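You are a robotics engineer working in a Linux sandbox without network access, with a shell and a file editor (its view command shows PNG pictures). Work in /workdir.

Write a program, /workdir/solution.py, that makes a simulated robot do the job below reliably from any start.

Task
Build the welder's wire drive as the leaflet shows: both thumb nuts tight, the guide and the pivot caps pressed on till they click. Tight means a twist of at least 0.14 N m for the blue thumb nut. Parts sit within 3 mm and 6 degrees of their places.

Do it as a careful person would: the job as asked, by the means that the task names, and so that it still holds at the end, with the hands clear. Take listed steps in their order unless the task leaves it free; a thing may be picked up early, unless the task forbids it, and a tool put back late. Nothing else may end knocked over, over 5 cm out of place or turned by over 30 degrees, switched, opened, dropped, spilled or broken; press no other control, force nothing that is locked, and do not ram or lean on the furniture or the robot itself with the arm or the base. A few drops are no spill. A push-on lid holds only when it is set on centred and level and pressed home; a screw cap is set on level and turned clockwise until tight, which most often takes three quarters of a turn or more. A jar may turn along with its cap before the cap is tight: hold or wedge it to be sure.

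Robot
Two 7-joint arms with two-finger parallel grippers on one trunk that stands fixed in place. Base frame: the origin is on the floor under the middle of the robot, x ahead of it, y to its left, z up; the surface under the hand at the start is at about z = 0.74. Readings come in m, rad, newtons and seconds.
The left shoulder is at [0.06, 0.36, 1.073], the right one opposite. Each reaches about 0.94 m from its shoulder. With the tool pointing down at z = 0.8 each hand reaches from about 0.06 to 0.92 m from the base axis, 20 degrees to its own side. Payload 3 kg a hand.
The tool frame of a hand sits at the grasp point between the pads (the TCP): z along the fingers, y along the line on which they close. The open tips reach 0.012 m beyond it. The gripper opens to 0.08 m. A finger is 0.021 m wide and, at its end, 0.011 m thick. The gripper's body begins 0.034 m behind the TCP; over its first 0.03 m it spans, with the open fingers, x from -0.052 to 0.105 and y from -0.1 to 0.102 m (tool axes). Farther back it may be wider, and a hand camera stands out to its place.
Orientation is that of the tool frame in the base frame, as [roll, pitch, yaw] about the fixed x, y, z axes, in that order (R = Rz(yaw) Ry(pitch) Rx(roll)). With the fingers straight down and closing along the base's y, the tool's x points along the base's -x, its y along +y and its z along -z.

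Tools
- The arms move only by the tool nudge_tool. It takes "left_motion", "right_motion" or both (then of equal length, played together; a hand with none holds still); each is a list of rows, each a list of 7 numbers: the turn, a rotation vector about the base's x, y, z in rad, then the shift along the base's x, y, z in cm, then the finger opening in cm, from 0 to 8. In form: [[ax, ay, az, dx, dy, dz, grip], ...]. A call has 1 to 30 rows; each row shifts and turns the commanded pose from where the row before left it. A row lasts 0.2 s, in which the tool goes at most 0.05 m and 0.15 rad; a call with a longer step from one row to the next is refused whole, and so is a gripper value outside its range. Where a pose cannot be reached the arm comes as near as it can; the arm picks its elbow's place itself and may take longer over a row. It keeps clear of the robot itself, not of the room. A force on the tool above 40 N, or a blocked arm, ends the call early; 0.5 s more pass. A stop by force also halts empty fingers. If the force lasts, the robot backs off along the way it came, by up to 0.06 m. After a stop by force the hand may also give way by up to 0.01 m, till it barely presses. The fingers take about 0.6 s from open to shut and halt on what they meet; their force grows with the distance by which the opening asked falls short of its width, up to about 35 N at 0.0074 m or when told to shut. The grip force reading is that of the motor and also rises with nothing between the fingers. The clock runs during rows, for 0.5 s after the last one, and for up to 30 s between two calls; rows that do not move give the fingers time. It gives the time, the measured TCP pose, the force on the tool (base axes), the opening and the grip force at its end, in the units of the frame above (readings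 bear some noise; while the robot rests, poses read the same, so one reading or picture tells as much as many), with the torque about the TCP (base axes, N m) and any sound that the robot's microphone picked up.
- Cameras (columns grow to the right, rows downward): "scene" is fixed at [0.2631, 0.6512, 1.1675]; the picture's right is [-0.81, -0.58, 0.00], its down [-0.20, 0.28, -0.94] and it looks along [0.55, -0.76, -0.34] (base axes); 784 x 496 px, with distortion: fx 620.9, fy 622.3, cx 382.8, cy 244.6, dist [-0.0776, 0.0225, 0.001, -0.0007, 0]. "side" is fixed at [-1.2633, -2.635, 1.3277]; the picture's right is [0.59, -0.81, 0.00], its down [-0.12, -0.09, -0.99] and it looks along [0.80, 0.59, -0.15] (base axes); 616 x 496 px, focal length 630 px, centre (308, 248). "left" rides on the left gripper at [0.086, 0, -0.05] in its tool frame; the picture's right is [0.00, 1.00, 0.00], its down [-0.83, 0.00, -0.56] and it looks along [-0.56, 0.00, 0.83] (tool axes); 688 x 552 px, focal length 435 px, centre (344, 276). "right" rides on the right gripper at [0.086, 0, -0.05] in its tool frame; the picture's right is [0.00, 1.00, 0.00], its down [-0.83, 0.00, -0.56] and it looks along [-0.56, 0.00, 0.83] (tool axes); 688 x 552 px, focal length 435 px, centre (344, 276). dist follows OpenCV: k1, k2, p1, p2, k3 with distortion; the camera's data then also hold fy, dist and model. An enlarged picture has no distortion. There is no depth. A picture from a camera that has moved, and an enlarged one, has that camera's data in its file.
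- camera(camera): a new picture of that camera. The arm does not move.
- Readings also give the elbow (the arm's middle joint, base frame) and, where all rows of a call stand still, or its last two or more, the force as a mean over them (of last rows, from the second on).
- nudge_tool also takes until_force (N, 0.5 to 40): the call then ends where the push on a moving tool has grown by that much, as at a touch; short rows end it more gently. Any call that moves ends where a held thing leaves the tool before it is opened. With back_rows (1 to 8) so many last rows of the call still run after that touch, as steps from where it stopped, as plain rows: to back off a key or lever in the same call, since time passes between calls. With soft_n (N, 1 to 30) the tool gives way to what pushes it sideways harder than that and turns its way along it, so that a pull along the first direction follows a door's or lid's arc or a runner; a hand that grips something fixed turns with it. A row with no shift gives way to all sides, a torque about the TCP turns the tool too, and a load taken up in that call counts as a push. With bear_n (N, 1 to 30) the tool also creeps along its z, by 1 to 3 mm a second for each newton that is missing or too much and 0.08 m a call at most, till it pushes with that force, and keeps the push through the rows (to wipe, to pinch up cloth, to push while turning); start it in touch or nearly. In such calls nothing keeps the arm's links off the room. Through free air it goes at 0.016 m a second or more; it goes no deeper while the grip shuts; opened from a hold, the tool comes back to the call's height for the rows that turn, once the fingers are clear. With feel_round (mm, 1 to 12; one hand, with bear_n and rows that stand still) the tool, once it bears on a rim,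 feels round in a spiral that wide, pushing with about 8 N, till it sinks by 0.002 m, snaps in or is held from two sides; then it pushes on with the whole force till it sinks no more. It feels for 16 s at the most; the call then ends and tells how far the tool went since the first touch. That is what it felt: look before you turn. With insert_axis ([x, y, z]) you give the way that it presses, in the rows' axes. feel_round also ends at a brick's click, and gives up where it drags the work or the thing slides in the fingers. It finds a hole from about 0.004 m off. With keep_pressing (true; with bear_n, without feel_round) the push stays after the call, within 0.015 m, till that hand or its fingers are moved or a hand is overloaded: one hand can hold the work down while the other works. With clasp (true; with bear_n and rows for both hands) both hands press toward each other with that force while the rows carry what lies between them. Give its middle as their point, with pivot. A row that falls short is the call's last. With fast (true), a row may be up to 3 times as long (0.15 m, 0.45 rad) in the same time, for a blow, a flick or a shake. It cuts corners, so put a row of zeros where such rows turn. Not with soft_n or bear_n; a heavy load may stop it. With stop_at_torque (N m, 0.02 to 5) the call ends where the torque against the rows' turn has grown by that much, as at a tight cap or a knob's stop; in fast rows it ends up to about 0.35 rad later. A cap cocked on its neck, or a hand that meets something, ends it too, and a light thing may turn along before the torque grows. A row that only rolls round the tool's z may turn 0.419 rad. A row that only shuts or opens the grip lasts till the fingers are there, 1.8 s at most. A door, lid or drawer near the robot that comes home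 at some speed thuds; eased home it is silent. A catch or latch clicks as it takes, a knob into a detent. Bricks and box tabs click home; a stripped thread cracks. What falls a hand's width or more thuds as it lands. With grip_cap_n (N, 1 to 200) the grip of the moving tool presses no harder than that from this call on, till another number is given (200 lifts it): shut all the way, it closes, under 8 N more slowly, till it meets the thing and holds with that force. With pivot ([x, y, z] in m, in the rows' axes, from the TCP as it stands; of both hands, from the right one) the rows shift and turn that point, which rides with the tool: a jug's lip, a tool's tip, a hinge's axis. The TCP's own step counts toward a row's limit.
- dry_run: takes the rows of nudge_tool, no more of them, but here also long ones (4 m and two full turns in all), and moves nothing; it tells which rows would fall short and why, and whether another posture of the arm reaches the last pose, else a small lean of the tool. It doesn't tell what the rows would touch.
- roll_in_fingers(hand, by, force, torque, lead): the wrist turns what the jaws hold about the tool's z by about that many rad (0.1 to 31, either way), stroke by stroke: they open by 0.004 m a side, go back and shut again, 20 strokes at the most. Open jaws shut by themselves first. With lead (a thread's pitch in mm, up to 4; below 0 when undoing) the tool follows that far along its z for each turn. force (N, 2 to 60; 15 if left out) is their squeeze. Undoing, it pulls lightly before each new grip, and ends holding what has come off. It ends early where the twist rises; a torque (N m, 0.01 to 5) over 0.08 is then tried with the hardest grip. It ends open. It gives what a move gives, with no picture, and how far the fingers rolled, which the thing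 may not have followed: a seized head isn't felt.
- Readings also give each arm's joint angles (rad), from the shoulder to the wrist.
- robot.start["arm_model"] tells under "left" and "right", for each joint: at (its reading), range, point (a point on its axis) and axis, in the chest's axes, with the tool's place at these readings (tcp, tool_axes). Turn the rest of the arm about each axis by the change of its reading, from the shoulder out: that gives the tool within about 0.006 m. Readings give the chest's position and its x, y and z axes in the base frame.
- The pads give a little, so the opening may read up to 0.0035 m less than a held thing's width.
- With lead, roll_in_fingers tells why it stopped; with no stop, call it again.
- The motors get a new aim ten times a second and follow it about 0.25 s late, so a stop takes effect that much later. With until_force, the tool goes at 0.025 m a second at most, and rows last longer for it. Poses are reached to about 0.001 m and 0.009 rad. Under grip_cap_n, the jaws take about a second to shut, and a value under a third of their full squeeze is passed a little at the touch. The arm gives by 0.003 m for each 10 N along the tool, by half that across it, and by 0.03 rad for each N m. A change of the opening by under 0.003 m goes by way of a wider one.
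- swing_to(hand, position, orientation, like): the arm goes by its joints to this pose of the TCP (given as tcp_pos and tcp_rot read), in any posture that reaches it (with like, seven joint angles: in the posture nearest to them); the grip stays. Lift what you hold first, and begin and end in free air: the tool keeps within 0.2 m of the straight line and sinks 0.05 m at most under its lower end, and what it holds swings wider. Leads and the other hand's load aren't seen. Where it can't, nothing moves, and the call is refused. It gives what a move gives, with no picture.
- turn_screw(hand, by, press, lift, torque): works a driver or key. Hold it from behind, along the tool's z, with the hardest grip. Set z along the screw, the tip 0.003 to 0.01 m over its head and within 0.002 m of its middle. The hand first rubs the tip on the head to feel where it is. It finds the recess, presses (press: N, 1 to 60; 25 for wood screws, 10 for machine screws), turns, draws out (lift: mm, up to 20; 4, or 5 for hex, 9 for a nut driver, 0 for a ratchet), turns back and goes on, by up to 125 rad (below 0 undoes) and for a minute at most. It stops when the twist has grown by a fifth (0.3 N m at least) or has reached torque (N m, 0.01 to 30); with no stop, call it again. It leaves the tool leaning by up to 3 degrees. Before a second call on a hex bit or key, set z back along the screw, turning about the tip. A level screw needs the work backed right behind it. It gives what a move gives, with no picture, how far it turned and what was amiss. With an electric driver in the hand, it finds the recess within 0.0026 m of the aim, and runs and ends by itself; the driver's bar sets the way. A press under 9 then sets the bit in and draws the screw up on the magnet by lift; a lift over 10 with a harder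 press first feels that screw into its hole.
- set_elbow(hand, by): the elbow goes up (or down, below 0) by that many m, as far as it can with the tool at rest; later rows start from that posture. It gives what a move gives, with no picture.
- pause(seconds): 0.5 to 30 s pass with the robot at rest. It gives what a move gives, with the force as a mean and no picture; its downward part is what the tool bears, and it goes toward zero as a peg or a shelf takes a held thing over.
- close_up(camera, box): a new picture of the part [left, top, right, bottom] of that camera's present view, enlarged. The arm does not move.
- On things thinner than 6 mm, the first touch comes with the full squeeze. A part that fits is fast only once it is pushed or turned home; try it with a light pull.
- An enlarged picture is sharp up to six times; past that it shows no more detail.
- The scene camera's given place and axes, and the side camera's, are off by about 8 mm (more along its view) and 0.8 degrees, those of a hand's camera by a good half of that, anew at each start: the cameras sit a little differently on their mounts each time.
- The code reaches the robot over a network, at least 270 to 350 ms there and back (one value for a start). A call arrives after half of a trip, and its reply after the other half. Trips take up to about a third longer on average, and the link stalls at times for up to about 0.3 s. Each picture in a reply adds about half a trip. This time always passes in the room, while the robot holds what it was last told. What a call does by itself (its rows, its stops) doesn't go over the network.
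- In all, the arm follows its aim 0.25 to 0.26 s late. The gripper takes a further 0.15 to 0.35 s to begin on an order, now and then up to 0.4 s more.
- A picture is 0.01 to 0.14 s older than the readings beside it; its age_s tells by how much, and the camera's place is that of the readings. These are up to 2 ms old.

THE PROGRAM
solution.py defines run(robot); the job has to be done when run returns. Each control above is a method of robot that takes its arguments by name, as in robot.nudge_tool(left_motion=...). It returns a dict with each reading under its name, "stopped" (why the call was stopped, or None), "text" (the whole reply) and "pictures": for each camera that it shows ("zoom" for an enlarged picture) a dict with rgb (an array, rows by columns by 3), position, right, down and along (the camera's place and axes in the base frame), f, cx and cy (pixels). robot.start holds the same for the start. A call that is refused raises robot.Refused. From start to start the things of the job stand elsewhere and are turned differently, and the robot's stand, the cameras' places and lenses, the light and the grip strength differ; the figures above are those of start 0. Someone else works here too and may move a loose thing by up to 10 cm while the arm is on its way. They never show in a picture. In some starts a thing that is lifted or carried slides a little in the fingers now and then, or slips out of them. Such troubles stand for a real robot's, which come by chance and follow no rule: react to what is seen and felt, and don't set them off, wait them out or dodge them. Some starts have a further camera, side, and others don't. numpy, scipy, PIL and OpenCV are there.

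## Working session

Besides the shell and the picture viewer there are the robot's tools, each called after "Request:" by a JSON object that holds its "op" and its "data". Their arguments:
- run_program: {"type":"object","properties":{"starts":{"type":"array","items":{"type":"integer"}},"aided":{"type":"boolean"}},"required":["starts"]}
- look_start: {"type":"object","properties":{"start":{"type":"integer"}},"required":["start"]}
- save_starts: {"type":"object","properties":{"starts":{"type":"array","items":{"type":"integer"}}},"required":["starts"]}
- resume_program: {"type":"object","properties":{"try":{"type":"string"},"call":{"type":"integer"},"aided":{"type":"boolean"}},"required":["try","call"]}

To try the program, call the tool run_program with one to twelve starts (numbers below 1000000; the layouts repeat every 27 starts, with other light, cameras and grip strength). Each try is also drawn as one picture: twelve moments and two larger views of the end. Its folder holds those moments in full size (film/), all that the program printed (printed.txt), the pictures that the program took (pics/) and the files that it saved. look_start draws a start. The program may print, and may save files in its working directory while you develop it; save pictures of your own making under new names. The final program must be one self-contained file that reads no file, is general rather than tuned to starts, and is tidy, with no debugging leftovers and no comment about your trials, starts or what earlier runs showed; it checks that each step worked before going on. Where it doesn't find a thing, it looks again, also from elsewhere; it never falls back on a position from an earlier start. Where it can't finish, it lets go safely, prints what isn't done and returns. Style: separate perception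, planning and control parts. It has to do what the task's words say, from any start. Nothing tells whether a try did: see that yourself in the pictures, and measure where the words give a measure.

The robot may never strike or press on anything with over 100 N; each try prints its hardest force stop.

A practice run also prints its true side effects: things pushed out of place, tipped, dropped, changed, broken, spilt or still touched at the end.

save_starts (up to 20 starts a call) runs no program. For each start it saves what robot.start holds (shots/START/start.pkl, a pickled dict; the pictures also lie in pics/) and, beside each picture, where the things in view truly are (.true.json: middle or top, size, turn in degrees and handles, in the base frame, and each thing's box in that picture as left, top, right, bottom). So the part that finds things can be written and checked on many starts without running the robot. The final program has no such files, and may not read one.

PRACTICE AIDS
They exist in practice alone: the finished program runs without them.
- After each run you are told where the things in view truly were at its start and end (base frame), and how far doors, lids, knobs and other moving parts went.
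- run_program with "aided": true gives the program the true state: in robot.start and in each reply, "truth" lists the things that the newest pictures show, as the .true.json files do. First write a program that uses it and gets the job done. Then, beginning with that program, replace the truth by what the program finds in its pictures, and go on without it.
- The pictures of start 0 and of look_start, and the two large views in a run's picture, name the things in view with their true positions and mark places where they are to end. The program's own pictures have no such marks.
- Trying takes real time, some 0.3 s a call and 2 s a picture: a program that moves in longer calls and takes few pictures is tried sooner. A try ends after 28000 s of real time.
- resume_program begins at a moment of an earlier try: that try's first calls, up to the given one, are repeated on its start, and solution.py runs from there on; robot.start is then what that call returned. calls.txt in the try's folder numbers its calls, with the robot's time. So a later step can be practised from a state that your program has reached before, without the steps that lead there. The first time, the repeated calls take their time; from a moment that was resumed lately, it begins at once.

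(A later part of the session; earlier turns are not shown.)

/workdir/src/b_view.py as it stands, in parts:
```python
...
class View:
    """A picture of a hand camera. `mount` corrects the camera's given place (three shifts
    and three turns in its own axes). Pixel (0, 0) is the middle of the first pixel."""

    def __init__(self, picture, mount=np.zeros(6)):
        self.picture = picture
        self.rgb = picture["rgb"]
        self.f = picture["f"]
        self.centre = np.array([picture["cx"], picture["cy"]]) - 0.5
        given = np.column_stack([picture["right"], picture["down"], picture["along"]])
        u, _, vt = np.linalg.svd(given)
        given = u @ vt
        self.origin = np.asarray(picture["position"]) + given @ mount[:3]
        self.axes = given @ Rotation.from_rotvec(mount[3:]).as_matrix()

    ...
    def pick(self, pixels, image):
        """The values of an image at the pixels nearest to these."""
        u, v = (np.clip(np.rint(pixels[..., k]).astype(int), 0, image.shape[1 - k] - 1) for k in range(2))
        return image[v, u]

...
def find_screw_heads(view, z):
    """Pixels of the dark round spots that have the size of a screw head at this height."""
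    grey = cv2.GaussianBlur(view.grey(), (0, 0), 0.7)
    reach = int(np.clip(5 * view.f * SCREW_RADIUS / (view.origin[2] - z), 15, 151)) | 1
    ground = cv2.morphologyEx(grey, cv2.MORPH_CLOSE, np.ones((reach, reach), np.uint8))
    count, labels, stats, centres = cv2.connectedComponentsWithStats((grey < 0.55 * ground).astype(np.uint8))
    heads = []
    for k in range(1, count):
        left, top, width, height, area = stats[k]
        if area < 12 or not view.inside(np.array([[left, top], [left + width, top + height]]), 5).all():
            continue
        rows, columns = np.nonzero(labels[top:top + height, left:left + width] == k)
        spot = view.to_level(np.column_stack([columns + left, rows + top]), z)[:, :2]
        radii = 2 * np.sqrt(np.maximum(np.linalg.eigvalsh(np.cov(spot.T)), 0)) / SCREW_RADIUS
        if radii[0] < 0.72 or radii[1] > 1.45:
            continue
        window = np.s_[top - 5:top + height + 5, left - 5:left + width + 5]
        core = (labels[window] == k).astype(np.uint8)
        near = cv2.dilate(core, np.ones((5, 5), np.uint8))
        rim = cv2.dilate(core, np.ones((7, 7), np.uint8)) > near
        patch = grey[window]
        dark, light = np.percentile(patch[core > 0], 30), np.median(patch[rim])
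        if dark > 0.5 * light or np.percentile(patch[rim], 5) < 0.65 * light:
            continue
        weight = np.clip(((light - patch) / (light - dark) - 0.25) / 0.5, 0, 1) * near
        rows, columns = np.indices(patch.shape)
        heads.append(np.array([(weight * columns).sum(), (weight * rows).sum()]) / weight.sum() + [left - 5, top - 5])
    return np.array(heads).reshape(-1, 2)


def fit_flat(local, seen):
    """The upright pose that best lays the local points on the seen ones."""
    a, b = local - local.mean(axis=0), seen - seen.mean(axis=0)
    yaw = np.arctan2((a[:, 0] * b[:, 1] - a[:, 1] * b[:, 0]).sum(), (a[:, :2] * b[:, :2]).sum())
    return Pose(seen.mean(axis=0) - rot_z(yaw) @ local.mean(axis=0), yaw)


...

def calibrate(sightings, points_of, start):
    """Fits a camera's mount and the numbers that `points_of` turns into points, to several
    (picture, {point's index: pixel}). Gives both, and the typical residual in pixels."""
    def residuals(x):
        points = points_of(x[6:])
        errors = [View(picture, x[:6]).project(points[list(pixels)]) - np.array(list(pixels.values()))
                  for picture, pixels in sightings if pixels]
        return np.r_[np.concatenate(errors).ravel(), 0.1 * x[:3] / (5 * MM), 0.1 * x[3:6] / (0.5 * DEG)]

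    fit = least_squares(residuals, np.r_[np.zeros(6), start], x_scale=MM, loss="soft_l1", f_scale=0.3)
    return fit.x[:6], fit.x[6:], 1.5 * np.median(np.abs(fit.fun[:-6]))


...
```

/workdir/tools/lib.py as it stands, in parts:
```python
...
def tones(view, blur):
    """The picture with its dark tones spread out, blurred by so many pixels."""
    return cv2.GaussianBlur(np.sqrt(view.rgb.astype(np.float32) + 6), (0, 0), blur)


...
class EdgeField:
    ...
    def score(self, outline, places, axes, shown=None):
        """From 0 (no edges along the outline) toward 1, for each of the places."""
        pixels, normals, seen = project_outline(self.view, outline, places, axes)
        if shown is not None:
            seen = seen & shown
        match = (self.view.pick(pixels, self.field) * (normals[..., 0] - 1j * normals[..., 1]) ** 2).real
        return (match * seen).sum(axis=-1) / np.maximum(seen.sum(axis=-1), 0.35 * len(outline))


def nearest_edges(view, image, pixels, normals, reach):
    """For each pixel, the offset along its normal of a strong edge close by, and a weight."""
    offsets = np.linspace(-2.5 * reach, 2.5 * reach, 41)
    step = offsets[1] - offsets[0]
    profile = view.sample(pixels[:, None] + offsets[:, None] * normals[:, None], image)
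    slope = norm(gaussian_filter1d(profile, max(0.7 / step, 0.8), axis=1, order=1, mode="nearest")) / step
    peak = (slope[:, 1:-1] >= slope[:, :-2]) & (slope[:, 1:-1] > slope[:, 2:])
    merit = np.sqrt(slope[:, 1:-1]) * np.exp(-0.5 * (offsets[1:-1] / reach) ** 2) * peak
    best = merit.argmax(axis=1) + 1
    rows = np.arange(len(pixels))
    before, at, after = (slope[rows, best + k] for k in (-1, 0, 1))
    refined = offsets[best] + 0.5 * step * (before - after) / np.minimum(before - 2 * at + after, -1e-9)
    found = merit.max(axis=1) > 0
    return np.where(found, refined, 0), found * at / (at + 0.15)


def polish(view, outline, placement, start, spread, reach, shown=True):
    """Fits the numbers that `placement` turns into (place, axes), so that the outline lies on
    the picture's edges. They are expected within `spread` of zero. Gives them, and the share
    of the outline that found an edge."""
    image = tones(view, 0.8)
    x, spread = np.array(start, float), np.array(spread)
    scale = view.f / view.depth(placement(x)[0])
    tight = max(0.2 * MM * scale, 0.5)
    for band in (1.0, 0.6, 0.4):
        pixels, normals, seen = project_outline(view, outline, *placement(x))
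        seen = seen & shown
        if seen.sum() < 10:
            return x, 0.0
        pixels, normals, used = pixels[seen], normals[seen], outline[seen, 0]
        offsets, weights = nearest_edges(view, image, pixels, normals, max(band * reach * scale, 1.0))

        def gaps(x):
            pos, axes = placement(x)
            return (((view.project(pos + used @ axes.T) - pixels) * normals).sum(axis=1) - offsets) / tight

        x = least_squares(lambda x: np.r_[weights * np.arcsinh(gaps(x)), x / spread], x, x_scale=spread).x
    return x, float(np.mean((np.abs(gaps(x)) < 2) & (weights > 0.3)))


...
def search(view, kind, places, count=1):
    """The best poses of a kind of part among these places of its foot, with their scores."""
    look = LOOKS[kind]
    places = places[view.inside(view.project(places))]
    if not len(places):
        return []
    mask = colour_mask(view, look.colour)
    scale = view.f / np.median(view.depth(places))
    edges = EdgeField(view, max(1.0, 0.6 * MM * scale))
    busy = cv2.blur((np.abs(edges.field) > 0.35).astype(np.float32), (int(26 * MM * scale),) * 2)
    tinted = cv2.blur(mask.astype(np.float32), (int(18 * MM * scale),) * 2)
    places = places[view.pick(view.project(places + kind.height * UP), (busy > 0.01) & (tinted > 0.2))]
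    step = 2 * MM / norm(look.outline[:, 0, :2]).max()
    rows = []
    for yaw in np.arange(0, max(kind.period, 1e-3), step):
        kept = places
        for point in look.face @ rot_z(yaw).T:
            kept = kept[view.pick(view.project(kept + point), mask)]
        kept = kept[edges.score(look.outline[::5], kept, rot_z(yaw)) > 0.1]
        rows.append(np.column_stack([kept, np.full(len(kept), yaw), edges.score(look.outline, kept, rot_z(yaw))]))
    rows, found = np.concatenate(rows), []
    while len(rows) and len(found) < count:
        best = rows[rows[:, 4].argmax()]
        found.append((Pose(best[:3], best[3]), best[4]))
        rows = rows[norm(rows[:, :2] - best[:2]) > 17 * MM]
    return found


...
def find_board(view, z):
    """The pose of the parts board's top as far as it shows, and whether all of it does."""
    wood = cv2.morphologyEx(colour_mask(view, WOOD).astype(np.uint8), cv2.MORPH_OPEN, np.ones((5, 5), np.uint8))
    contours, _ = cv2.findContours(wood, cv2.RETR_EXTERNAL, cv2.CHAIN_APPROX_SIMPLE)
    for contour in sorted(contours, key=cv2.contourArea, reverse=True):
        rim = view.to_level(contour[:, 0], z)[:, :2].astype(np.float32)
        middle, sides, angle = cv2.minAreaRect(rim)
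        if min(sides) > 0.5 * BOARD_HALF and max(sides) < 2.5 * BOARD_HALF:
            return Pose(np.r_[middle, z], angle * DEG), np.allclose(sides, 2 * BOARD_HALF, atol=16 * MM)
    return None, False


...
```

```bash
cd /workdir; mkdir -p old; cp src/*.py old/; rm src/*.py
cat > src/a_model.py <<'E'
"""Builds the welder's wire drive with a two-armed robot.

The file has five parts: the model (sizes of the robot and of the parts), perception,
planning, control, and the job that ties them together. Lengths are in metres.
"""
from dataclasses import dataclass, field, replace
from itertools import combinations

import cv2
import numpy as np
from scipy.ndimage import gaussian_filter1d, map_coordinates
from scipy.optimize import least_squares
from scipy.spatial.transform import Rotation

# ======================================================================================
# Model
# ======================================================================================

MM = 0.001
DEG = np.pi / 180
UP = np.array([0.0, 0.0, 1.0])

# The robot. Tool axes: z along the fingers, y along the closing line, x toward the camera.
SHOULDER = {"left": np.array([0.06, 0.36, 1.073]), "right": np.array([0.06, -0.36, 1.073])}
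YAW_RANGE = {"left": (-3.648, 2.077), "right": (-2.077, 3.648)}  # from the arm's bearing
ARM_LENGTH, WRIST_OFFSET, WRIST_TO_TCP = 0.719, 0.088, 0.207
TOOL_DOWN = np.diag([-1.0, 1.0, -1.0])
CAMERA_AT = np.array([0.086, 0.0, -0.0504])
CAMERA_ALONG = np.array([-0.5623, 0.0, 0.827])
TIP = 12 * MM
FINGER_HALF_WIDTH = 10.5 * MM
FULL_OPEN = 80 * MM

TABLE_Z = 0.74
BOARD_HEIGHT, BOARD_HALF = 20 * MM, 125 * MM
PLATE_HEIGHT, PLATE_HALF = 46 * MM, np.array([102, 66]) * MM

# The plate's frame: origin in the middle of its top face, x along its length, y to the motor.
SCREWS = np.array([[-90, -54, 1], [90, -54, 1], [90, 54, 1], [-90, 54, 1]]) * MM
SCREW_RADIUS = 3.5 * MM
THREAD_PITCH = 1 * MM


def rot_z(angle):
    c, s = np.cos(angle), np.sin(angle)
    return np.array([[c, -s, 0.0], [s, c, 0.0], [0.0, 0.0, 1.0]])


def rot_y(angle):
    c, s = np.cos(angle), np.sin(angle)
    return np.array([[c, 0.0, s], [0.0, 1.0, 0.0], [-s, 0.0, c]])


def wrap(angle, period=2 * np.pi):
    return (angle + period / 2) % period - period / 2


def norm(vector):
    return np.linalg.norm(vector, axis=-1)


def millimetres(*rows):
    return tuple(tuple(value * MM for value in row) for row in rows)


@dataclass
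class Pose:
    """Place and turn about the vertical of a thing that stands upright."""
    pos: np.ndarray
    yaw: float = 0.0

    def place(self, local):
        return self.pos + np.asarray(local) @ rot_z(self.yaw).T

    def local(self, points):
        return (np.asarray(points) - self.pos) @ rot_z(self.yaw)

    def raised(self, height):
        return replace(self, pos=self.pos + height * UP)


@dataclass
class ToolPose(Pose):
    """Pose of a hand. At yaw 0 its camera is on the robot's side; a positive lean
    swings the fingertips away from the camera, about the closing line."""
    lean: float = 0.0

    @property
    def axes(self):
        return rot_z(self.yaw) @ rot_y(-self.lean) @ TOOL_DOWN

    def shifted(self, shift):
        return replace(self, pos=self.pos + shift)

    def at_least(self, z):
        return self.raised(max(0.0, z - self.pos[2]))

    def blend(self, other, share):
        return ToolPose(self.pos + share * (other.pos - self.pos),
                        self.yaw + share * (other.yaw - self.yaw),
                        self.lean + share * (other.lean - self.lean))


@dataclass(frozen=True)
class Grip:
    """A way to hold a part: the jaws' width, the height of the fingertips over its foot,
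    the middle between the pads on its x axis, and the closing line's angle to its y axis
    (None: any)."""
    width: float
    tips: float
    offset: float = 0.0
    angle: float | None = None


@dataclass(frozen=True)
class Kind:
    """A kind of part. Its frame has the origin at the foot of its bore. `bulk` lists upright
    cylinders (x, y, radius, top) that cover it; `period` is the turn after which it looks
    the same (0: it is round)."""
    name: str
    height: float
    bulk: tuple
    grips: tuple
    period: float = 0.0


GEAR = Kind("black roll gear", 16 * MM, millimetres((0, 0, 24, 10), (0, 0, 10, 16)),
            (Grip(47.5 * MM, 2.5 * MM), Grip(20 * MM, 11.5 * MM)))
PINION = Kind("brass pinion", 21 * MM, millimetres((0, 0, 18, 10), (0, 0, 9, 21)), (Grip(18 * MM, 12.5 * MM),))
GUIDE = Kind("white wire guide", 28 * MM, millimetres((0, 0, 10.5, 28)),
             (Grip(15 * MM, 16 * MM, 0, 0.0), Grip(12 * MM, 21.5 * MM, 0, 90 * DEG)), np.pi)
ROLL = Kind("silver feed roll", 12 * MM, millimetres((0, 0, 18, 12)), (Grip(36 * MM, 2 * MM),))
NUT = Kind("blue thumb nut", 20 * MM, millimetres((0, 0, 13, 20)), (Grip(26 * MM, 9 * MM),))
ARM = Kind("red pressure arm", 24 * MM,
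           millimetres((0, 0, 10, 24), (15, 0, 9, 24), (25, 0, 9, 24), (35, 0, 9, 24), (45, 0, 8, 26), (45, 0, 13, 12)),
           (Grip(20 * MM, 10 * MM, 0, 0.0), Grip(63 * MM, 13.5 * MM, 21.5 * MM, 90 * DEG)), 2 * np.pi)
CAP = Kind("yellow pivot cap", 14 * MM, millimetres((0, 0, 9, 14)), (Grip(18 * MM, 3 * MM),))


@dataclass(frozen=True)
class Seat:
    """Where a part belongs in the plate's frame, and the height of the pin that it goes on."""
    kind: Kind
    x: float
    y: float
    z: float
    pin_top: float
    yaw: float = 0.0

    def on(self, plate):
        return Pose(plate.place([self.x, self.y, self.z]), plate.yaw + self.yaw)

    def __str__(self):
        return f"{self.kind.name} at ({self.x / MM:.0f}, {self.y / MM:.0f}) mm on the plate"


def seat_of(kind, x, y, z, pin_top, yaw=0.0):
    return Seat(kind, x * MM, y * MM, z * MM, pin_top * MM, yaw * DEG)


# The leaflet's steps, in their order. An arm is aimed midway between its roll and its stop pin.
SEATS = (
    seat_of(GEAR, -30, -8, 0, 34), seat_of(GEAR, 30, -8, 0, 34),
    seat_of(PINION, 0, -32, 0, 18),
    seat_of(GUIDE, 0, 11, 6, 15),
    seat_of(ROLL, -30, -8, 16, 34), seat_of(ROLL, 30, -8, 16, 34),
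    seat_of(NUT, -30, -8, 28, 34), seat_of(NUT, 30, -8, 28, 34),
    seat_of(ARM, -75, 24.5, 16, 49, 0.8), seat_of(ARM, 75, 24.5, 16, 49, 179.2),
    seat_of(CAP, -75, 24.5, 40, 49), seat_of(CAP, 75, 24.5, 40, 49),
)

# What stands on the bare plate, and the plate itself with its motor, as (x, y, radius, top).
PLATE_PINS = millimetres((-30, -8, 5, 34), (30, -8, 5, 34), (0, -32, 4, 18), (-75, 24.5, 4, 49), (75, 24.5, 4, 49),
                         (-50, 36.5, 3, 38), (50, 36.5, 3, 38))
PLATE_BOSSES = millimetres((-75, 24.5, 10, 16), (75, 24.5, 10, 16))
PLATE_BULK = PLATE_PINS + PLATE_BOSSES + millimetres(
    (0, 11, 8, 15), (-94.5, 6.5, 9, 30), (94.5, 6.5, 9, 30), (40, 80, 24, -4), (40, 102, 26, -4),
    *((x, y, 24, 0) for x in np.linspace(-85, 85, 7) for y in np.linspace(-48, 48, 4)))
BOARD_BULK = millimetres(*((x, y, 21, 0) for x in np.linspace(-110, 110, 9) for y in np.linspace(-110, 110, 9)
                           if max(abs(x), abs(y)) == 110), (0, 0, 120, 0))


def placed_bulk(bulk, pose):
    """Cylinders of a thing as rows of (x, y, top, radius) in the base frame."""
    bulk = np.array(bulk)
    return np.column_stack([pose.place(bulk[:, [0, 1, 3]]), bulk[:, 2]])


def gap_between(one, other):
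    """The least level gap between two sets of placed cylinders."""
    return (norm(one[:, None, :2] - other[:, :2]) - one[:, None, 3] - other[:, 3]).min(initial=1.0)


@dataclass(eq=False)
class Part:
    kind: Kind
    pose: Pose

    @property
    def bulk(self):
        return placed_bulk(self.kind.bulk, self.pose)


@dataclass
class Hold:
    """How a part sits in a hand: its pose in the hand's level frame, at the lean that keeps it upright."""
    kind: Kind
    grip: Grip
    within: Pose
    lean: float

    def part_at(self, tool):
        return Pose(tool.place(self.within.pos), tool.yaw + self.within.yaw)

    def tool_at(self, pose, yaw):
        """The hand's pose that brings the part there, at a yaw near this one."""
        if self.kind.period:
            yaw += wrap(pose.yaw - self.within.yaw - yaw, self.kind.period)
        return ToolPose(pose.pos - rot_z(yaw) @ self.within.pos, yaw, self.lean)


@dataclass
class Bench:
    """What is known of the things on the table."""
    plate: Pose
    board: Pose | None = None
    loose: list = field(default_factory=list)
    fitted: list = field(default_factory=list)

    @property
    def table_z(self):
        return self.plate.pos[2] - PLATE_HEIGHT

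    def corners(self):
        signs = np.array([[1, 1, 0], [1, -1, 0], [-1, -1, 0], [-1, 1, 0]])
        return np.concatenate([self.plate.place(signs * np.r_[PLATE_HALF, 0]), self.board.place(signs * BOARD_HALF)])

    def on_surface(self, points):
        """The points, set down on the plate, the board or the table."""
        on_plate = (np.abs(self.plate.local(points)[..., :2]) < PLATE_HALF).all(axis=-1)
        on_board = (np.abs(self.board.local(points)[..., :2]) < BOARD_HALF).all(axis=-1)
        z = np.select([on_plate, on_board], [self.plate.pos[2], self.board.pos[2]], self.table_z)
        return np.concatenate([points[..., :2], z[..., None]], axis=-1)

    def obstacles(self, but=None):
        fitted = [placed_bulk(seat.kind.bulk, seat.on(self.plate)) for seat in self.fitted]
        loose = [part.bulk for part in self.loose if part is not but]
        return np.concatenate([placed_bulk(PLATE_BULK, self.plate), placed_bulk(BOARD_BULK, self.board), *fitted, *loose])

    def missing(self):
        """The kinds of the parts that are neither fitted nor known to stand somewhere."""
        kinds = [seat.kind for seat in SEATS if seat not in self.fitted]
        for part in self.loose:
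            kinds.remove(part.kind)
        return kinds
E
cat > src/b_perception.py <<'E'


# ======================================================================================
# Perception
# ======================================================================================

class View:
    """A picture of a hand camera. `mount` corrects the camera's given place (three shifts
    and three turns in its own axes). Pixel (0, 0) is the middle of the first pixel."""

    def __init__(self, picture, mount=np.zeros(6)):
        self.picture = picture
        self.rgb = picture["rgb"]
        self.f = picture["f"]
        self.centre = np.array([picture["cx"], picture["cy"]]) - 0.5
        u, _, vt = np.linalg.svd(np.column_stack([picture["right"], picture["down"], picture["along"]]))
        self.origin = np.asarray(picture["position"]) + u @ vt @ mount[:3]
        self.axes = u @ vt @ cv2.Rodrigues(mount[3:])[0]
        self.derived = {}

    def scale(self, point):
        """Pixels to the metre at this point."""
        return self.f / max((point - self.origin) @ self.axes[:, 2], 0.03)

    def project(self, points):
        q = (np.asarray(points) - self.origin) @ self.axes
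        return self.centre + self.f * q[..., :2] / np.maximum(q[..., 2:], 1e-3)

    def to_level(self, pixels, z):
        q = (np.asarray(pixels, float) - self.centre) / self.f
        rays = np.concatenate([q, np.ones_like(q[..., :1])], axis=-1) @ self.axes.T
        return self.origin + rays * (z - self.origin[2]) / np.minimum(rays[..., 2:], -1e-3)

    def inside(self, pixels, margin=0):
        height, width = self.rgb.shape[:2]
        u, v = pixels[..., 0], pixels[..., 1]
        return (u >= margin) & (u <= width - 1 - margin) & (v >= margin) & (v <= height - 1 - margin)

    def remembered(self, make, *settings):
        """The image that `make` derives from this picture; it is made only once."""
        if (make, settings) not in self.derived:
            self.derived[make, settings] = make(self.rgb, *settings)
        return self.derived[make, settings]

    def edges(self, point):
        """The picture's edge field, at a blur that suits things near this point."""
        return self.remembered(edge_field, max(1.0, round(2 * 0.6 * MM * self.scale(point)) / 2))


def pick(image, pixels):
    """The values of an image at the pixels nearest to these."""
    u, v = (np.clip(np.rint(pixels[..., k]).astype(int), 0, image.shape[1 - k] - 1) for k in range(2))
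    return image[v, u]


def tones(rgb, blur):
    """The picture with its dark tones spread out, blurred by so many pixels."""
    return cv2.GaussianBlur(np.sqrt(rgb.astype(np.float32) + 6), (0, 0), blur)


def edge_field(rgb, blur):
    """For each pixel a complex number: the edge's strength (under 1) at twice its normal's angle."""
    image = tones(rgb, blur)
    du, dv = (cv2.Sobel(image, cv2.CV_32F, *order) * blur / 8 for order in ((1, 0), (0, 1)))
    doubled = (du ** 2 - dv ** 2).sum(axis=2) + 2j * (du * dv).sum(axis=2)
    strength = np.sqrt(np.abs(doubled))
    return doubled / np.maximum(strength, 1e-6) / (strength + 0.3)


def colour_mask(rgb, bounds):
    """Where (red over green, blue over green, brightness) lie within the bounds."""
    red, green, blue = cv2.split(cv2.GaussianBlur(rgb, (0, 0), 0.8).astype(np.float32) + 2)
    return cv2.inRange(cv2.merge([red / green, blue / green, (red + green + blue) / 3 - 2]), *bounds) // 255


# ---- outlines and their fit to a picture ---------------------------------------------

def ring(radius, z, x=0.0, y=0.0, span=(0, 360)):
    """Rows of (point, tangent) along a level circle, from sizes in mm."""
    count = int(np.clip(3 * radius, 20, 44) * (span[1] - span[0]) / 360)
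    angle = (span[0] + (span[1] - span[0]) * (np.arange(count) + 0.5) / count) * DEG
    out = np.column_stack([np.cos(angle), np.sin(angle), 0 * angle])
    return np.stack([(radius * out + [x, y, z]) * MM, np.cross(UP, out)], axis=1)


def stroke(start, end, count=9):
    start, end = np.array(start, float), np.array(end, float)
    points = start + np.linspace(0.12, 0.88, count)[:, None] * (end - start)
    return np.stack([points * MM, np.tile((end - start) / norm(end - start), (count, 1))], axis=1)


def box_rim(half_x, half_y, z):
    corners = np.array([[half_x, -half_y, z], [half_x, half_y, z], [-half_x, half_y, z], [-half_x, -half_y, z]])
    return np.concatenate([stroke(corners[k], corners[(k + 1) % 4]) for k in range(4)])


def project_outline(view, outline, pos, axes):
    """Pixels and unit normals of an outline that has this place and these axes, and which are in view."""
    points = outline[:, 0] @ axes.T + np.asarray(pos)[..., None, :]
    pixels = view.project(points)
    along = view.project(points + 0.2 * MM * outline[:, 1] @ axes.T) - pixels
    normals = along[..., ::-1] * [1, -1] / np.maximum(norm(along), 1e-9)[..., None]
    return pixels, normals, view.inside(pixels, 2)


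def outline_score(view, edges, outline, places, axes):
    """From 0 (no edges along the outline) toward 1, for each of the places."""
    pixels, normals, seen = project_outline(view, outline, places, axes)
    match = (pick(edges, pixels) * (normals[..., 0] - 1j * normals[..., 1]) ** 2).real
    return (match * seen).sum(axis=-1) / np.maximum(seen.sum(axis=-1), 0.4 * len(outline))


def nearest_edges(image, pixels, normals, reach):
    """For each pixel, the offset along its normal of a strong edge close by, and a weight."""
    offsets = np.linspace(-2.5 * reach, 2.5 * reach, 41)
    step = offsets[1] - offsets[0]
    where = np.moveaxis(pixels[:, None] + offsets[:, None] * normals[:, None], -1, 0)[::-1]
    profile = np.stack([map_coordinates(image[..., k], where, order=1, mode="nearest") for k in range(3)], axis=-1)
    slope = norm(gaussian_filter1d(profile, max(0.7 / step, 0.8), axis=1, order=1, mode="nearest")) / step
    peak = (slope[:, 1:-1] >= slope[:, :-2]) & (slope[:, 1:-1] > slope[:, 2:])
    merit = np.sqrt(slope[:, 1:-1]) * np.exp(-0.5 * (offsets[1:-1] / reach) ** 2) * peak
    best = merit.argmax(axis=1) + 1
    before, at, after = (slope[np.arange(len(pixels)), best + k] for k in (-1, 0, 1))
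    refined = offsets[best] + 0.5 * step * (before - after) / np.minimum(before - 2 * at + after, -1e-9)
    found = merit.max(axis=1) > 0
    return np.where(found, refined, 0), found * at / (at + 0.15)


def polish(view, outline, placement, start, spread):
    """Fits the numbers that `placement` turns into (place, axes), so that the outline lies on
    the picture's edges; they are expected within `spread` of zero."""
    x, spread = np.array(start, float), np.array(spread)
    scale = view.scale(placement(x)[0])
    tight = max(0.2 * MM * scale, 0.5)
    for reach in (1.0 * MM, 0.6 * MM, 0.4 * MM):
        pixels, normals, seen = project_outline(view, outline, *placement(x))
        if seen.sum() < 10:
            break
        pixels, normals, used = pixels[seen], normals[seen], outline[seen, 0]
        offsets, weights = nearest_edges(view.remembered(tones, 0.8), pixels, normals, max(reach * scale, 1.0))

        def residuals(x):
            pos, axes = placement(x)
            gaps = ((view.project(pos + used @ axes.T) - pixels) * normals).sum(axis=1) - offsets
            return np.r_[weights * np.arcsinh(gaps / tight), x / spread]

        x = least_squares(residuals, x, x_scale=spread, ftol=1e-4).x
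    return x


def calibrate(sightings, points_of, start):
    """Fits a camera's mount and the numbers that `points_of` turns into points, to several
    (picture, {point's index: pixel}). Gives both, and the typical residual in pixels."""
    def residuals(x):
        points = points_of(x[6:])
        errors = [View(picture, x[:6]).project(points[list(pixels)]) - np.array(list(pixels.values()))
                  for picture, pixels in sightings if pixels]
        return np.r_[np.concatenate(errors).ravel(), 0.1 * x[:3] / (6 * MM), 0.1 * x[3:6] / (0.5 * DEG)]

    fit = least_squares(residuals, np.r_[np.zeros(6), start], x_scale=MM, loss="soft_l1", f_scale=0.3, ftol=1e-6)
    return fit.x[:6], fit.x[6:], 1.5 * np.median(np.abs(fit.fun[:-6]))


# ---- the parts -----------------------------------------------------------------------

@dataclass(frozen=True)
class Look:
    """How a kind of part shows: the least score that counts as a match, the bounds of its
    colour, points on its top that have this colour, and its edges."""
    least: float
    colour: tuple
    face: np.ndarray
    outline: np.ndarray


def look_of(least, colour, face, *edges):
    return Look(least, colour, np.array(face, float) * MM, np.concatenate(edges))


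def cross(radius, z):
    return [(radius, 0, z), (-radius, 0, z), (0, radius, z), (0, -radius, z)]


BLACK = ((0.7, 0.75, 0), (1.35, 1.5, 125))
RED = ((1.7, 0.5, 20), (9, 2, 255))
BRASS = ((0.95, 0.1, 40), (1.7, 0.82, 255))
PALE = ((0.8, 0.84, 70), (1.2, 1.25, 255))
BLUE = ((0.3, 1.2, 30), (1.0, 3, 255))
YELLOW = ((1.0, 0.05, 50), (1.6, 0.5, 255))
WOOD = ((1.07, 0.5, 45), (1.5, 0.85, 255))
LOOKS = {
    GEAR: look_of(0.28, BLACK, cross(7.7, 16) + cross(15, 10), ring(19.3, 10), ring(9.8, 16), ring(5.3, 16)),
    PINION: look_of(0.38, BRASS, cross(6.6, 21), ring(13.3, 10), ring(8.9, 21), ring(4.3, 21)),
    GUIDE: look_of(0.52, PALE, cross(3.5, 28) + [(0, 0, 28)], box_rim(5.8, 7.3, 27.6)),
    ROLL: look_of(0.45, PALE, cross(12, 12), ring(17.7, 12), ring(5.6, 12)),
    NUT: look_of(0.4, BLUE, cross(9, 20) + [(0, 0, 20)], ring(12.5, 19.3)),
    ARM: look_of(0.45, RED, [(34, 0, 23), (15, 0, 23)] + cross(8.2, 24),
                 ring(9.8, 24, span=(50, 310)), ring(4.2, 24), ring(3.8, 26, 45), ring(7.4, 23, 45, span=(-90, 90)),
                 stroke((7, 7.4, 23), (47, 7.4, 23)), stroke((7, -7.4, 23), (47, -7.4, 23))),
    CAP: look_of(0.5, YELLOW, cross(5.5, 14) + [(0, 0, 14)], ring(8.8, 12.9)),
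}


def grid_round(centre, radius, step):
    ticks = np.arange(-radius, radius + step, step)
    offsets = np.stack(np.meshgrid(ticks, ticks, [0.0]), axis=-1).reshape(-1, 3)
    return centre + offsets[norm(offsets) <= radius]


def search(view, kind, places, count=1, yaws=None):
    """The best poses of a kind of part among these places of its foot, with their scores."""
    look = LOOKS[kind]
    places = places[view.inside(view.project(places + kind.height * UP))]
    if not len(places):
        return []
    middle = places.mean(axis=0)
    mask, edges, scale = view.remembered(colour_mask, look.colour), view.edges(middle), view.scale(middle)
    busy = cv2.blur(np.float32(np.abs(edges) > 0.35), (int(26 * MM * scale),) * 2) > 0.01
    tinted = cv2.blur(np.float32(mask), (int(18 * MM * scale),) * 2) > 0.2
    places = places[pick(busy & tinted, view.project(places + kind.height * UP))]
    if yaws is None:
        yaws = np.arange(0, max(kind.period, 1e-3), 2 * MM / norm(look.outline[:, 0, :2]).max())
    rows = []
    for yaw in yaws:
        kept, axes = places, rot_z(yaw)
        for point in look.face @ axes.T:
            pixels = view.project(kept + point)
            kept = kept[(pick(mask, pixels) > 0) | ~view.inside(pixels)]
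        kept = kept[outline_score(view, edges, look.outline[::5], kept, axes) > 0.3 * look.least]
        rows.append(np.c_[kept, np.full(len(kept), yaw), outline_score(view, edges, look.outline, kept, axes)])
    rows, found = np.concatenate(rows), []
    while len(rows) and len(found) < count:
        best = rows[rows[:, 4].argmax()]
        found.append((Pose(best[:3], best[3]), best[4]))
        rows = rows[norm(rows[:, :2] - best[:2]) > 17 * MM]
    return found


def refine(view, kind, pose):
    """The pose of a standing part, fitted to the picture's edges."""
    def placement(x):
        return pose.pos + [x[0], x[1], 0], rot_z(pose.yaw + x[2] * (kind.period > 0))

    x = polish(view, LOOKS[kind].outline, placement, np.zeros(3), [3 * MM, 3 * MM, 5 * DEG])
    return Pose(placement(x)[0], pose.yaw + x[2])


def locate(view, kind, near, radius, turn=12 * DEG):
    """The pose of a part that stands within this radius and turn of a pose, or None."""
    yaws = near.yaw + np.arange(-turn, turn + DEG, 3 * DEG) if kind.period else None
    for pose, score in search(view, kind, grid_round(near.pos, radius, 0.8 * MM), yaws=yaws):
        note("locate", kind, score, (pose.pos - near.pos) / MM)
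        if score > LOOKS[kind].least:
            return refine(view, kind, pose)
    return None


def find_parts(view, places, wanted, taken=()):
    """The parts of the wanted kinds that stand at these places, clear of the parts already taken."""
    seen = [(score - LOOKS[kind].least, Part(kind, pose))
            for kind in dict.fromkeys(wanted) for pose, score in search(view, kind, places, 5)]
    parts = []
    for margin, part in sorted(seen, key=lambda pair: -pair[0]):
        room = wanted.count(part.kind) > sum(other.kind is part.kind for other in parts)
        if margin > 0 and room and all(gap_between(part.bulk, other.bulk) > -6 * MM for other in [*parts, *taken]):
            parts.append(Part(part.kind, refine(view, part.kind, part.pose)))
    return parts


def calibrate_on_parts(pictures, parts):
    """A camera's mount from several pictures of the same parts, and the residual in pixels."""
    mount, tops = np.zeros(6), np.array([part.pose.raised(part.kind.height).pos for part in parts])
    for radius in (16 * MM, 5 * MM):
        sightings = []
        for picture in pictures:
            view, pixels = View(picture, mount), {}
            for k, (part, top) in enumerate(zip(parts, tops)):
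                pose = locate(view, part.kind, Pose(top - part.kind.height * UP, part.pose.yaw), radius, 3 * DEG)
                if pose:
                    pixels[k] = view.project(pose.raised(part.kind.height).pos)
            sightings.append((picture, pixels))
        note("sightings", [len(pixels) for _, pixels in sightings])
        if sum(len(pixels) >= 3 for _, pixels in sightings) < 3:
            return mount, np.inf
        mount, x, residual = calibrate(sightings, lambda x: np.c_[x.reshape(-1, 2), tops[:, 2]], tops[:, :2].ravel())
        tops[:, :2] = x.reshape(-1, 2)
    return mount, residual


def shift_in_hand(view, hold, tool):
    """How a held part lies off its hold: (x, y, z) in the hand's level frame, and its pitch."""
    expected, look = hold.part_at(tool), LOOKS[hold.kind]

    def placement(x):
        axes = rot_z(tool.yaw) @ rot_y(x[3]) @ rot_z(hold.within.yaw)
        return expected.pos + rot_z(tool.yaw) @ x[:3] + hold.kind.height * (UP - axes[:, 2]), axes

    ticks = np.arange(-8, 8.1, 0.5) * MM
    shifts = np.stack(np.meshgrid(ticks, [0.0], ticks), axis=-1).reshape(-1, 3)
    places = expected.pos + shifts @ rot_z(tool.yaw).T
    scores = outline_score(view, view.edges(expected.pos), look.outline, places, rot_z(expected.yaw))
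    best = (scores - 0.01 * norm(shifts) / MM).argmax()
    note("hand score", scores[best], shifts[best] / MM)
    return polish(view, look.outline, placement, np.r_[shifts[best], 0], [3 * MM, 0.5 * MM, 3 * MM, 5 * DEG])


def height_over_seat(view, seat, plate):
    """How far a part on its pin stands over its seat, or None if it doesn't show there."""
    target = seat.on(plate)
    heights = np.arange(-4 * MM, seat.pin_top - seat.z + 4 * MM, 0.4 * MM)
    yaws = target.yaw + np.arange(-4, 5, 2) * DEG if seat.kind.period else None
    for pose, score in search(view, seat.kind, target.pos + heights[:, None] * UP, yaws=yaws):
        note("seat score", score, (pose.pos[2] - target.pos[2]) / MM, wrap(pose.yaw - target.yaw) / DEG)
        if score > 0.5 * LOOKS[seat.kind].least:
            return pose.pos[2] - target.pos[2]
    return None


# ---- the board -----------------------------------------------------------------------

def find_board(view, z):
    """The pose of the parts board's top as far as it shows, and whether all of it does."""
    wood = cv2.morphologyEx(view.remembered(colour_mask, WOOD), cv2.MORPH_OPEN, np.ones((5, 5), np.uint8))
    contours, _ = cv2.findContours(wood, cv2.RETR_EXTERNAL, cv2.CHAIN_APPROX_SIMPLE)
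    for contour in sorted(contours, key=cv2.contourArea, reverse=True):
        middle, sides, angle = cv2.minAreaRect(np.float32(view.to_level(contour[:, 0], z)[:, :2]))
        if min(sides) > 0.5 * BOARD_HALF and max(sides) < 2.5 * BOARD_HALF:
            return Pose(np.r_[middle, z], angle * DEG), np.allclose(sides, 2 * BOARD_HALF, atol=18 * MM)
    return None, False


# ---- the plate -----------------------------------------------------------------------

def find_screw_heads(view, z):
    """Pixels of the dark round spots that have the size of a screw head at this height."""
    grey = cv2.GaussianBlur(view.rgb.astype(np.float32).mean(axis=2), (0, 0), 0.7)
    reach = int(np.clip(5 * view.f * SCREW_RADIUS / (view.origin[2] - z), 15, 151)) | 1
    ground = cv2.morphologyEx(grey, cv2.MORPH_CLOSE, np.ones((reach, reach), np.uint8))
    count, labels, stats, _ = cv2.connectedComponentsWithStats(np.uint8(grey < 0.55 * ground))
    heads = []
    for k in range(1, count):
        left, top, width, height, area = stats[k]
        if area < 12 or not view.inside(np.array([[left, top], [left + width, top + height]]), 5).all():
            continue
        window, corner = np.s_[top - 5:top + height + 5, left - 5:left + width + 5], np.array([left, top]) - 5
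        core, patch = np.uint8(labels[window] == k), grey[window]
        spot = view.to_level(np.argwhere(core)[:, ::-1] + corner, z)[:, :2]
        radii = 2 * np.sqrt(np.maximum(np.linalg.eigvalsh(np.cov(spot.T)), 0)) / SCREW_RADIUS
        near = cv2.dilate(core, np.ones((5, 5), np.uint8))
        rim = cv2.dilate(core, np.ones((7, 7), np.uint8)) > near
        dark, light = np.percentile(patch[core > 0], 30), np.median(patch[rim])
        if radii[0] < 0.72 or radii[1] > 1.45 or dark > 0.5 * light or np.percentile(patch[rim], 5) < 0.65 * light:
            continue
        weight = np.clip(((light - patch) / (light - dark) - 0.25) / 0.5, 0, 1) * near
        rows, columns = np.indices(patch.shape)
        heads.append(np.array([(weight * columns).sum(), (weight * rows).sum()]) / weight.sum() + corner)
    return np.array(heads).reshape(-1, 2)


def fit_flat(local, seen):
    """The upright pose that best lays the local points on the seen ones."""
    a, b = local - local.mean(axis=0), seen - seen.mean(axis=0)
    yaw = np.arctan2((a[:, 0] * b[:, 1] - a[:, 1] * b[:, 0]).sum(), (a[:, :2] * b[:, :2]).sum())
    return Pose(seen.mean(axis=0) - rot_z(yaw) @ local.mean(axis=0), yaw)


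def plate_score(view, plate, fitted):
    """How well the plate's pins and the parts on them show at this pose."""
    eye = plate.local(view.origin) / MM
    pieces = [ring(radius, top, x, y) for x, y, radius, top in np.array(PLATE_BOSSES) / MM]
    for x, y, radius, top in np.array(PLATE_PINS) / MM:
        side = np.cross(UP, eye - [x, y, 0])
        side *= radius / max(norm(side), 1e-6)
        pieces += [stroke([x, y, 0.4 * top] + way, [x, y, 0.9 * top] + way, 5) for way in (side, -side)]
    for seat in {(seat.x, seat.y): seat for seat in fitted}.values():
        pieces.append(LOOKS[seat.kind].outline @ rot_z(seat.yaw).T + [[seat.x, seat.y, seat.z], [0, 0, 0]])
    return outline_score(view, view.edges(plate.pos), np.concatenate(pieces), plate.pos, rot_z(plate.yaw))


def find_plate(view, z, fitted, tolerance):
    """The plate's pose from two or more of its screws, and {screw's index: pixel}; or (None, {})."""
    pixels = find_screw_heads(view, z + SCREWS[0, 2])
    spots = view.to_level(pixels, z + SCREWS[0, 2])
    best, result = 0.15, (None, {})
    for i, j in combinations(range(len(spots)), 2):
        for a, b in np.argwhere(np.abs(norm(SCREWS[:, None] - SCREWS) - norm(spots[i] - spots[j])) < tolerance):
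            gaps = norm(fit_flat(SCREWS[[a, b]], spots[[i, j]]).place(SCREWS)[:, None] - spots)
            found = np.flatnonzero(gaps.min(axis=1) < 1.5 * tolerance)
            which = gaps[found].argmin(axis=1)
            pose = fit_flat(SCREWS[found], spots[which])
            score = plate_score(view, pose, fitted) * (1 + 0.3 * (len(found) - 2))
            if a != b and score > best:
                best, result = score, (pose, dict(zip(found, pixels[which])))
    note("plate score", best, list(map(int, result[1])))
    return result


def calibrate_on_plate(sightings, plate):
    mount, x, residual = calibrate(sightings, lambda x: Pose(x[:3], x[3]).place(SCREWS), np.r_[plate.pos, plate.yaw])
    return mount, Pose(x[:3], x[3]), residual
E
cat > src/c_plan.py <<'E'


# ======================================================================================
# Planning
# ======================================================================================

REACH_MARGIN = 7 * MM
JAW_PLAY = 4.5 * MM
LEAST_CLEARANCE, GOOD_CLEARANCE = 1.2 * MM, 5 * MM
LEANS = np.array([0, -4, 4, -8, 8, -12, 12, -16, -20, -24, -28, -32, -36, -40]) * DEG
SMALL_LEAN = 9 * DEG


def bearing(side, point):
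    offset = point - SHOULDER[side]
    return np.arctan2(offset[1], offset[0])


def yaw_limits(side, point):
    return bearing(side, point) + np.array(YAW_RANGE[side]) + [0.25, -0.25]


def reach_to_spare(side, pose):
    """By how much the arm is short of its full stretch in this pose."""
    along = pose.axes[:, 2]
    flange = pose.pos - WRIST_TO_TCP * along - SHOULDER[side]
    axial = flange @ along
    return ARM_LENGTH - np.hypot(axial, norm(flange - axial * along) - WRIST_OFFSET)


def within_reach(side, pose, margin):
    """The pose, drawn toward the shoulder as far as the arm needs."""
    inward = rot_z(bearing(side, pose.pos))[:, 0] * -1
    for _ in range(3):
        pose = pose.shifted(inward * max(0.0, margin - reach_to_spare(side, pose)))
    return pose


def viewpoint(side, point, distance, turn, lean):
    """A pose in which the hand's camera looks at the point; `turn` counts from the arm's bearing."""
    pose = ToolPose(np.zeros(3), np.clip(bearing(side, point) + turn, *yaw_limits(side, point)), lean)
    return within_reach(side, pose.shifted(point - pose.axes @ (CAMERA_AT + distance * CAMERA_ALONG)), 0.02)


def park_pose(side):
    return ToolPose(SHOULDER[side] + [0.42, np.sign(SHOULDER[side][1]) * 0.05, -0.09])


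def open_for(grip):
    return min(grip.width + 2 * JAW_PLAY, FULL_OPEN)


def hand_points(opening):
    """Points on the fingers and under the gripper's body, in the tool frame."""
    across = np.linspace(-FINGER_HALF_WIDTH, FINGER_HALF_WIDTH, 5)
    outline = millimetres((0, 12), (5.5, 12), (11, 12), (14, 2), (17, -8), (22, -20), (27, -30), (0, -8))
    fingers = [(x, sign * (opening / 2 + y), z) for x in across for y, z in outline for sign in (-1, 1)]
    body = [(x, y, -0.034) for x in (-0.045, -0.022, 0, 0.022, 0.045) for y in np.linspace(-0.1, 0.1, 17)]
    camera = [(x, y, -0.034) for x in (0.06, 0.075, 0.09, 0.105) for y in (-0.025, -0.012, 0, 0.012, 0.025)]
    return np.array(fingers + body + camera)


def clearance(points, obstacles):
    """The least gap between points and upright cylinders that they come down on from above."""
    beside = norm(points[:, None, :2] - obstacles[:, :2]) - obstacles[:, 3]
    return np.maximum(beside, points[:, None, 2] - obstacles[:, 2]).min(initial=1.0)


def grip_pose(part_pose, grip, yaw, lean):
    """The hand's pose that holds the part this way. A leaning finger has its lowest corner at
    the grip's height, near the part's middle."""
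    pose = ToolPose(part_pose.place([grip.offset, 0, grip.tips + FINGER_HALF_WIDTH * abs(np.sin(lean))]), yaw, lean)
    return pose.shifted(rot_z(yaw)[:, 0] * 7 * MM * np.sin(lean) - TIP * pose.axes[:, 2])


def grip_options(side, part_pose, grip, lean, obstacles, far_edge, any_yaw=False):
    """The free and reachable poses of a hand on a part at this pose, each with a cost that
    grows as it comes near obstacles or out beyond the far edge of the work."""
    low, high = yaw_limits(side, part_pose.pos)
    step, phase = (10 * DEG, 0.0) if grip.angle is None else (np.pi, part_pose.yaw + grip.angle)
    hand = hand_points(open_for(grip))
    near = obstacles[(norm(obstacles[:, :2] - part_pose.pos[:2]) < 0.15 + obstacles[:, 3])
                     & (obstacles[:, 2] > part_pose.pos[2] + 0.5 * MM)]
    options = []
    for yaw in phase + step * np.arange(np.ceil((low - phase) / step), np.floor((high - phase) / step) + 1):
        pose = grip_pose(part_pose, grip, yaw, lean)
        if reach_to_spare(side, pose) > REACH_MARGIN:
            points = pose.pos + hand @ pose.axes.T
            gap = clearance(points, near)
            if gap > LEAST_CLEARANCE:
                options.append((pose, max(0.0, GOOD_CLEARANCE - gap) / (2 * MM)
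                                + max(0.0, points[:, 0].max() - far_edge) / (40 * MM)))
    return options


@dataclass
class Transfer:
    """How a hand takes a part from one pose to another."""
    cost: float
    side: str
    grip: Grip
    pick: ToolPose
    place: ToolPose
    target: Pose


def plan_transfer(side, bench, part, source, targets, most_lean=np.pi):
    """The best way for a hand to take the part from the source pose to one of the targets, or None."""
    kind, obstacles, far_edge = part.kind, bench.obstacles(but=part), bench.corners()[:, 0].max()
    best = None
    for lean in LEANS[np.abs(LEANS) <= most_lean]:
        for rank, grip in enumerate(kind.grips):
            base = abs(lean) / (8 * DEG) + 2 * rank
            picks = [] if best and base > best.cost else grip_options(side, source, grip, lean, obstacles, far_edge)
            for target in targets if picks else ():
                for place, place_cost in grip_options(side, target, grip, lean, obstacles, far_edge):
                    for pick_pose, pick_cost in picks:
                        turn = place.yaw - pick_pose.yaw
                        if kind.period and abs(wrap(source.yaw + turn - target.yaw, kind.period)) > DEG:
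                            continue
                        cost = base + pick_cost + place_cost + 0.1 * abs(turn) + style_cost(side, kind, target, place)
                        if best is None or cost < best.cost:
                            best = Transfer(cost, side, grip, pick_pose, place, target)
    return best


def style_cost(side, kind, target, place):
    """An arm is best held with its roller under the camera, and a nut with the wrist wound back."""
    if kind is ARM:
        return 0.5 * (1 + np.cos(place.yaw - target.yaw))
    if kind is NUT:
        return 0.3 * (yaw_limits(side, target.pos)[1] - place.yaw)
    return 0.1 * abs(place.yaw - bearing(side, target.pos))


def free_spots(bench, part, sides, count=8):
    """Level places with room for the part and a hand, the best for these arms first."""
    hull = cv2.convexHull(np.float32(bench.corners()[:, :2]))
    spots = bench.on_surface(grid_round(bench.corners().mean(axis=0), 0.3, 12 * MM))
    spots = spots[[cv2.pointPolygonTest(hull, (x, y), True) > 0 for x, y, _ in spots]]
    spots = spots[spots[:, 2] < bench.plate.pos[2] - MM]
    obstacles = bench.obstacles(but=part)
    gaps = norm(spots[:, None, :2] - obstacles[:, :2]) - obstacles[:, 3]
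    room = np.where(obstacles[:, 2] > spots[:, None, 2] + MM, gaps, 1.0).min(axis=1)
    to_edge = np.abs(BOARD_HALF - np.abs(bench.board.local(spots)[:, :2]).max(axis=1))
    size = max(abs(x - middle_of(part.kind)) + radius for x, _, radius, _ in part.kind.bulk)
    stretch = sum(np.maximum(0.0, norm(spots[:, :2] - SHOULDER[side][:2]) - 0.77) for side in sides)
    merit = np.minimum(room - size, 22 * MM) + 0.3 * np.minimum(to_edge - size, 15 * MM) - 0.6 * stretch
    merit -= 6 * MM * (spots[:, 2] < bench.board.pos[2] - MM)
    merit[(room < size + 4 * MM) | (to_edge < size + 2 * MM)] = -np.inf
    chosen = []
    while len(chosen) < count and merit.max() > -np.inf:
        chosen.append(spots[merit.argmax()])
        merit[norm(spots - chosen[-1]) < 25 * MM] = -np.inf
    return chosen


def middle_of(kind):
    """Where a part's middle lies on its x axis."""
    return np.mean([min(x - radius for x, _, radius, _ in kind.bulk), max(x + radius for x, _, radius, _ in kind.bulk)])


def poses_at(spot, kind):
    yaws = np.arange(0, max(kind.period, 1e-3), 30 * DEG)
    return [Pose(spot - rot_z(yaw)[:, 0] * middle_of(kind), yaw) for yaw in yaws]


def plan_staging(builder, bench, part, seat):
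    """A transfer by either hand to a spot from which the builder can fit the part, or None."""
    best, least = None, np.inf
    for tried, spot in enumerate(free_spots(bench, part, SHOULDER)):
        if best and tried >= 3:
            break
        onward = [plan_transfer(builder, bench, part, pose, [seat.on(bench.plate)]) for pose in poses_at(spot, part.kind)]
        costs = {id(pose): plan.cost for pose, plan in zip(poses_at(spot, part.kind), onward) if plan}
    return best
E
echo done
```

```text
done
```

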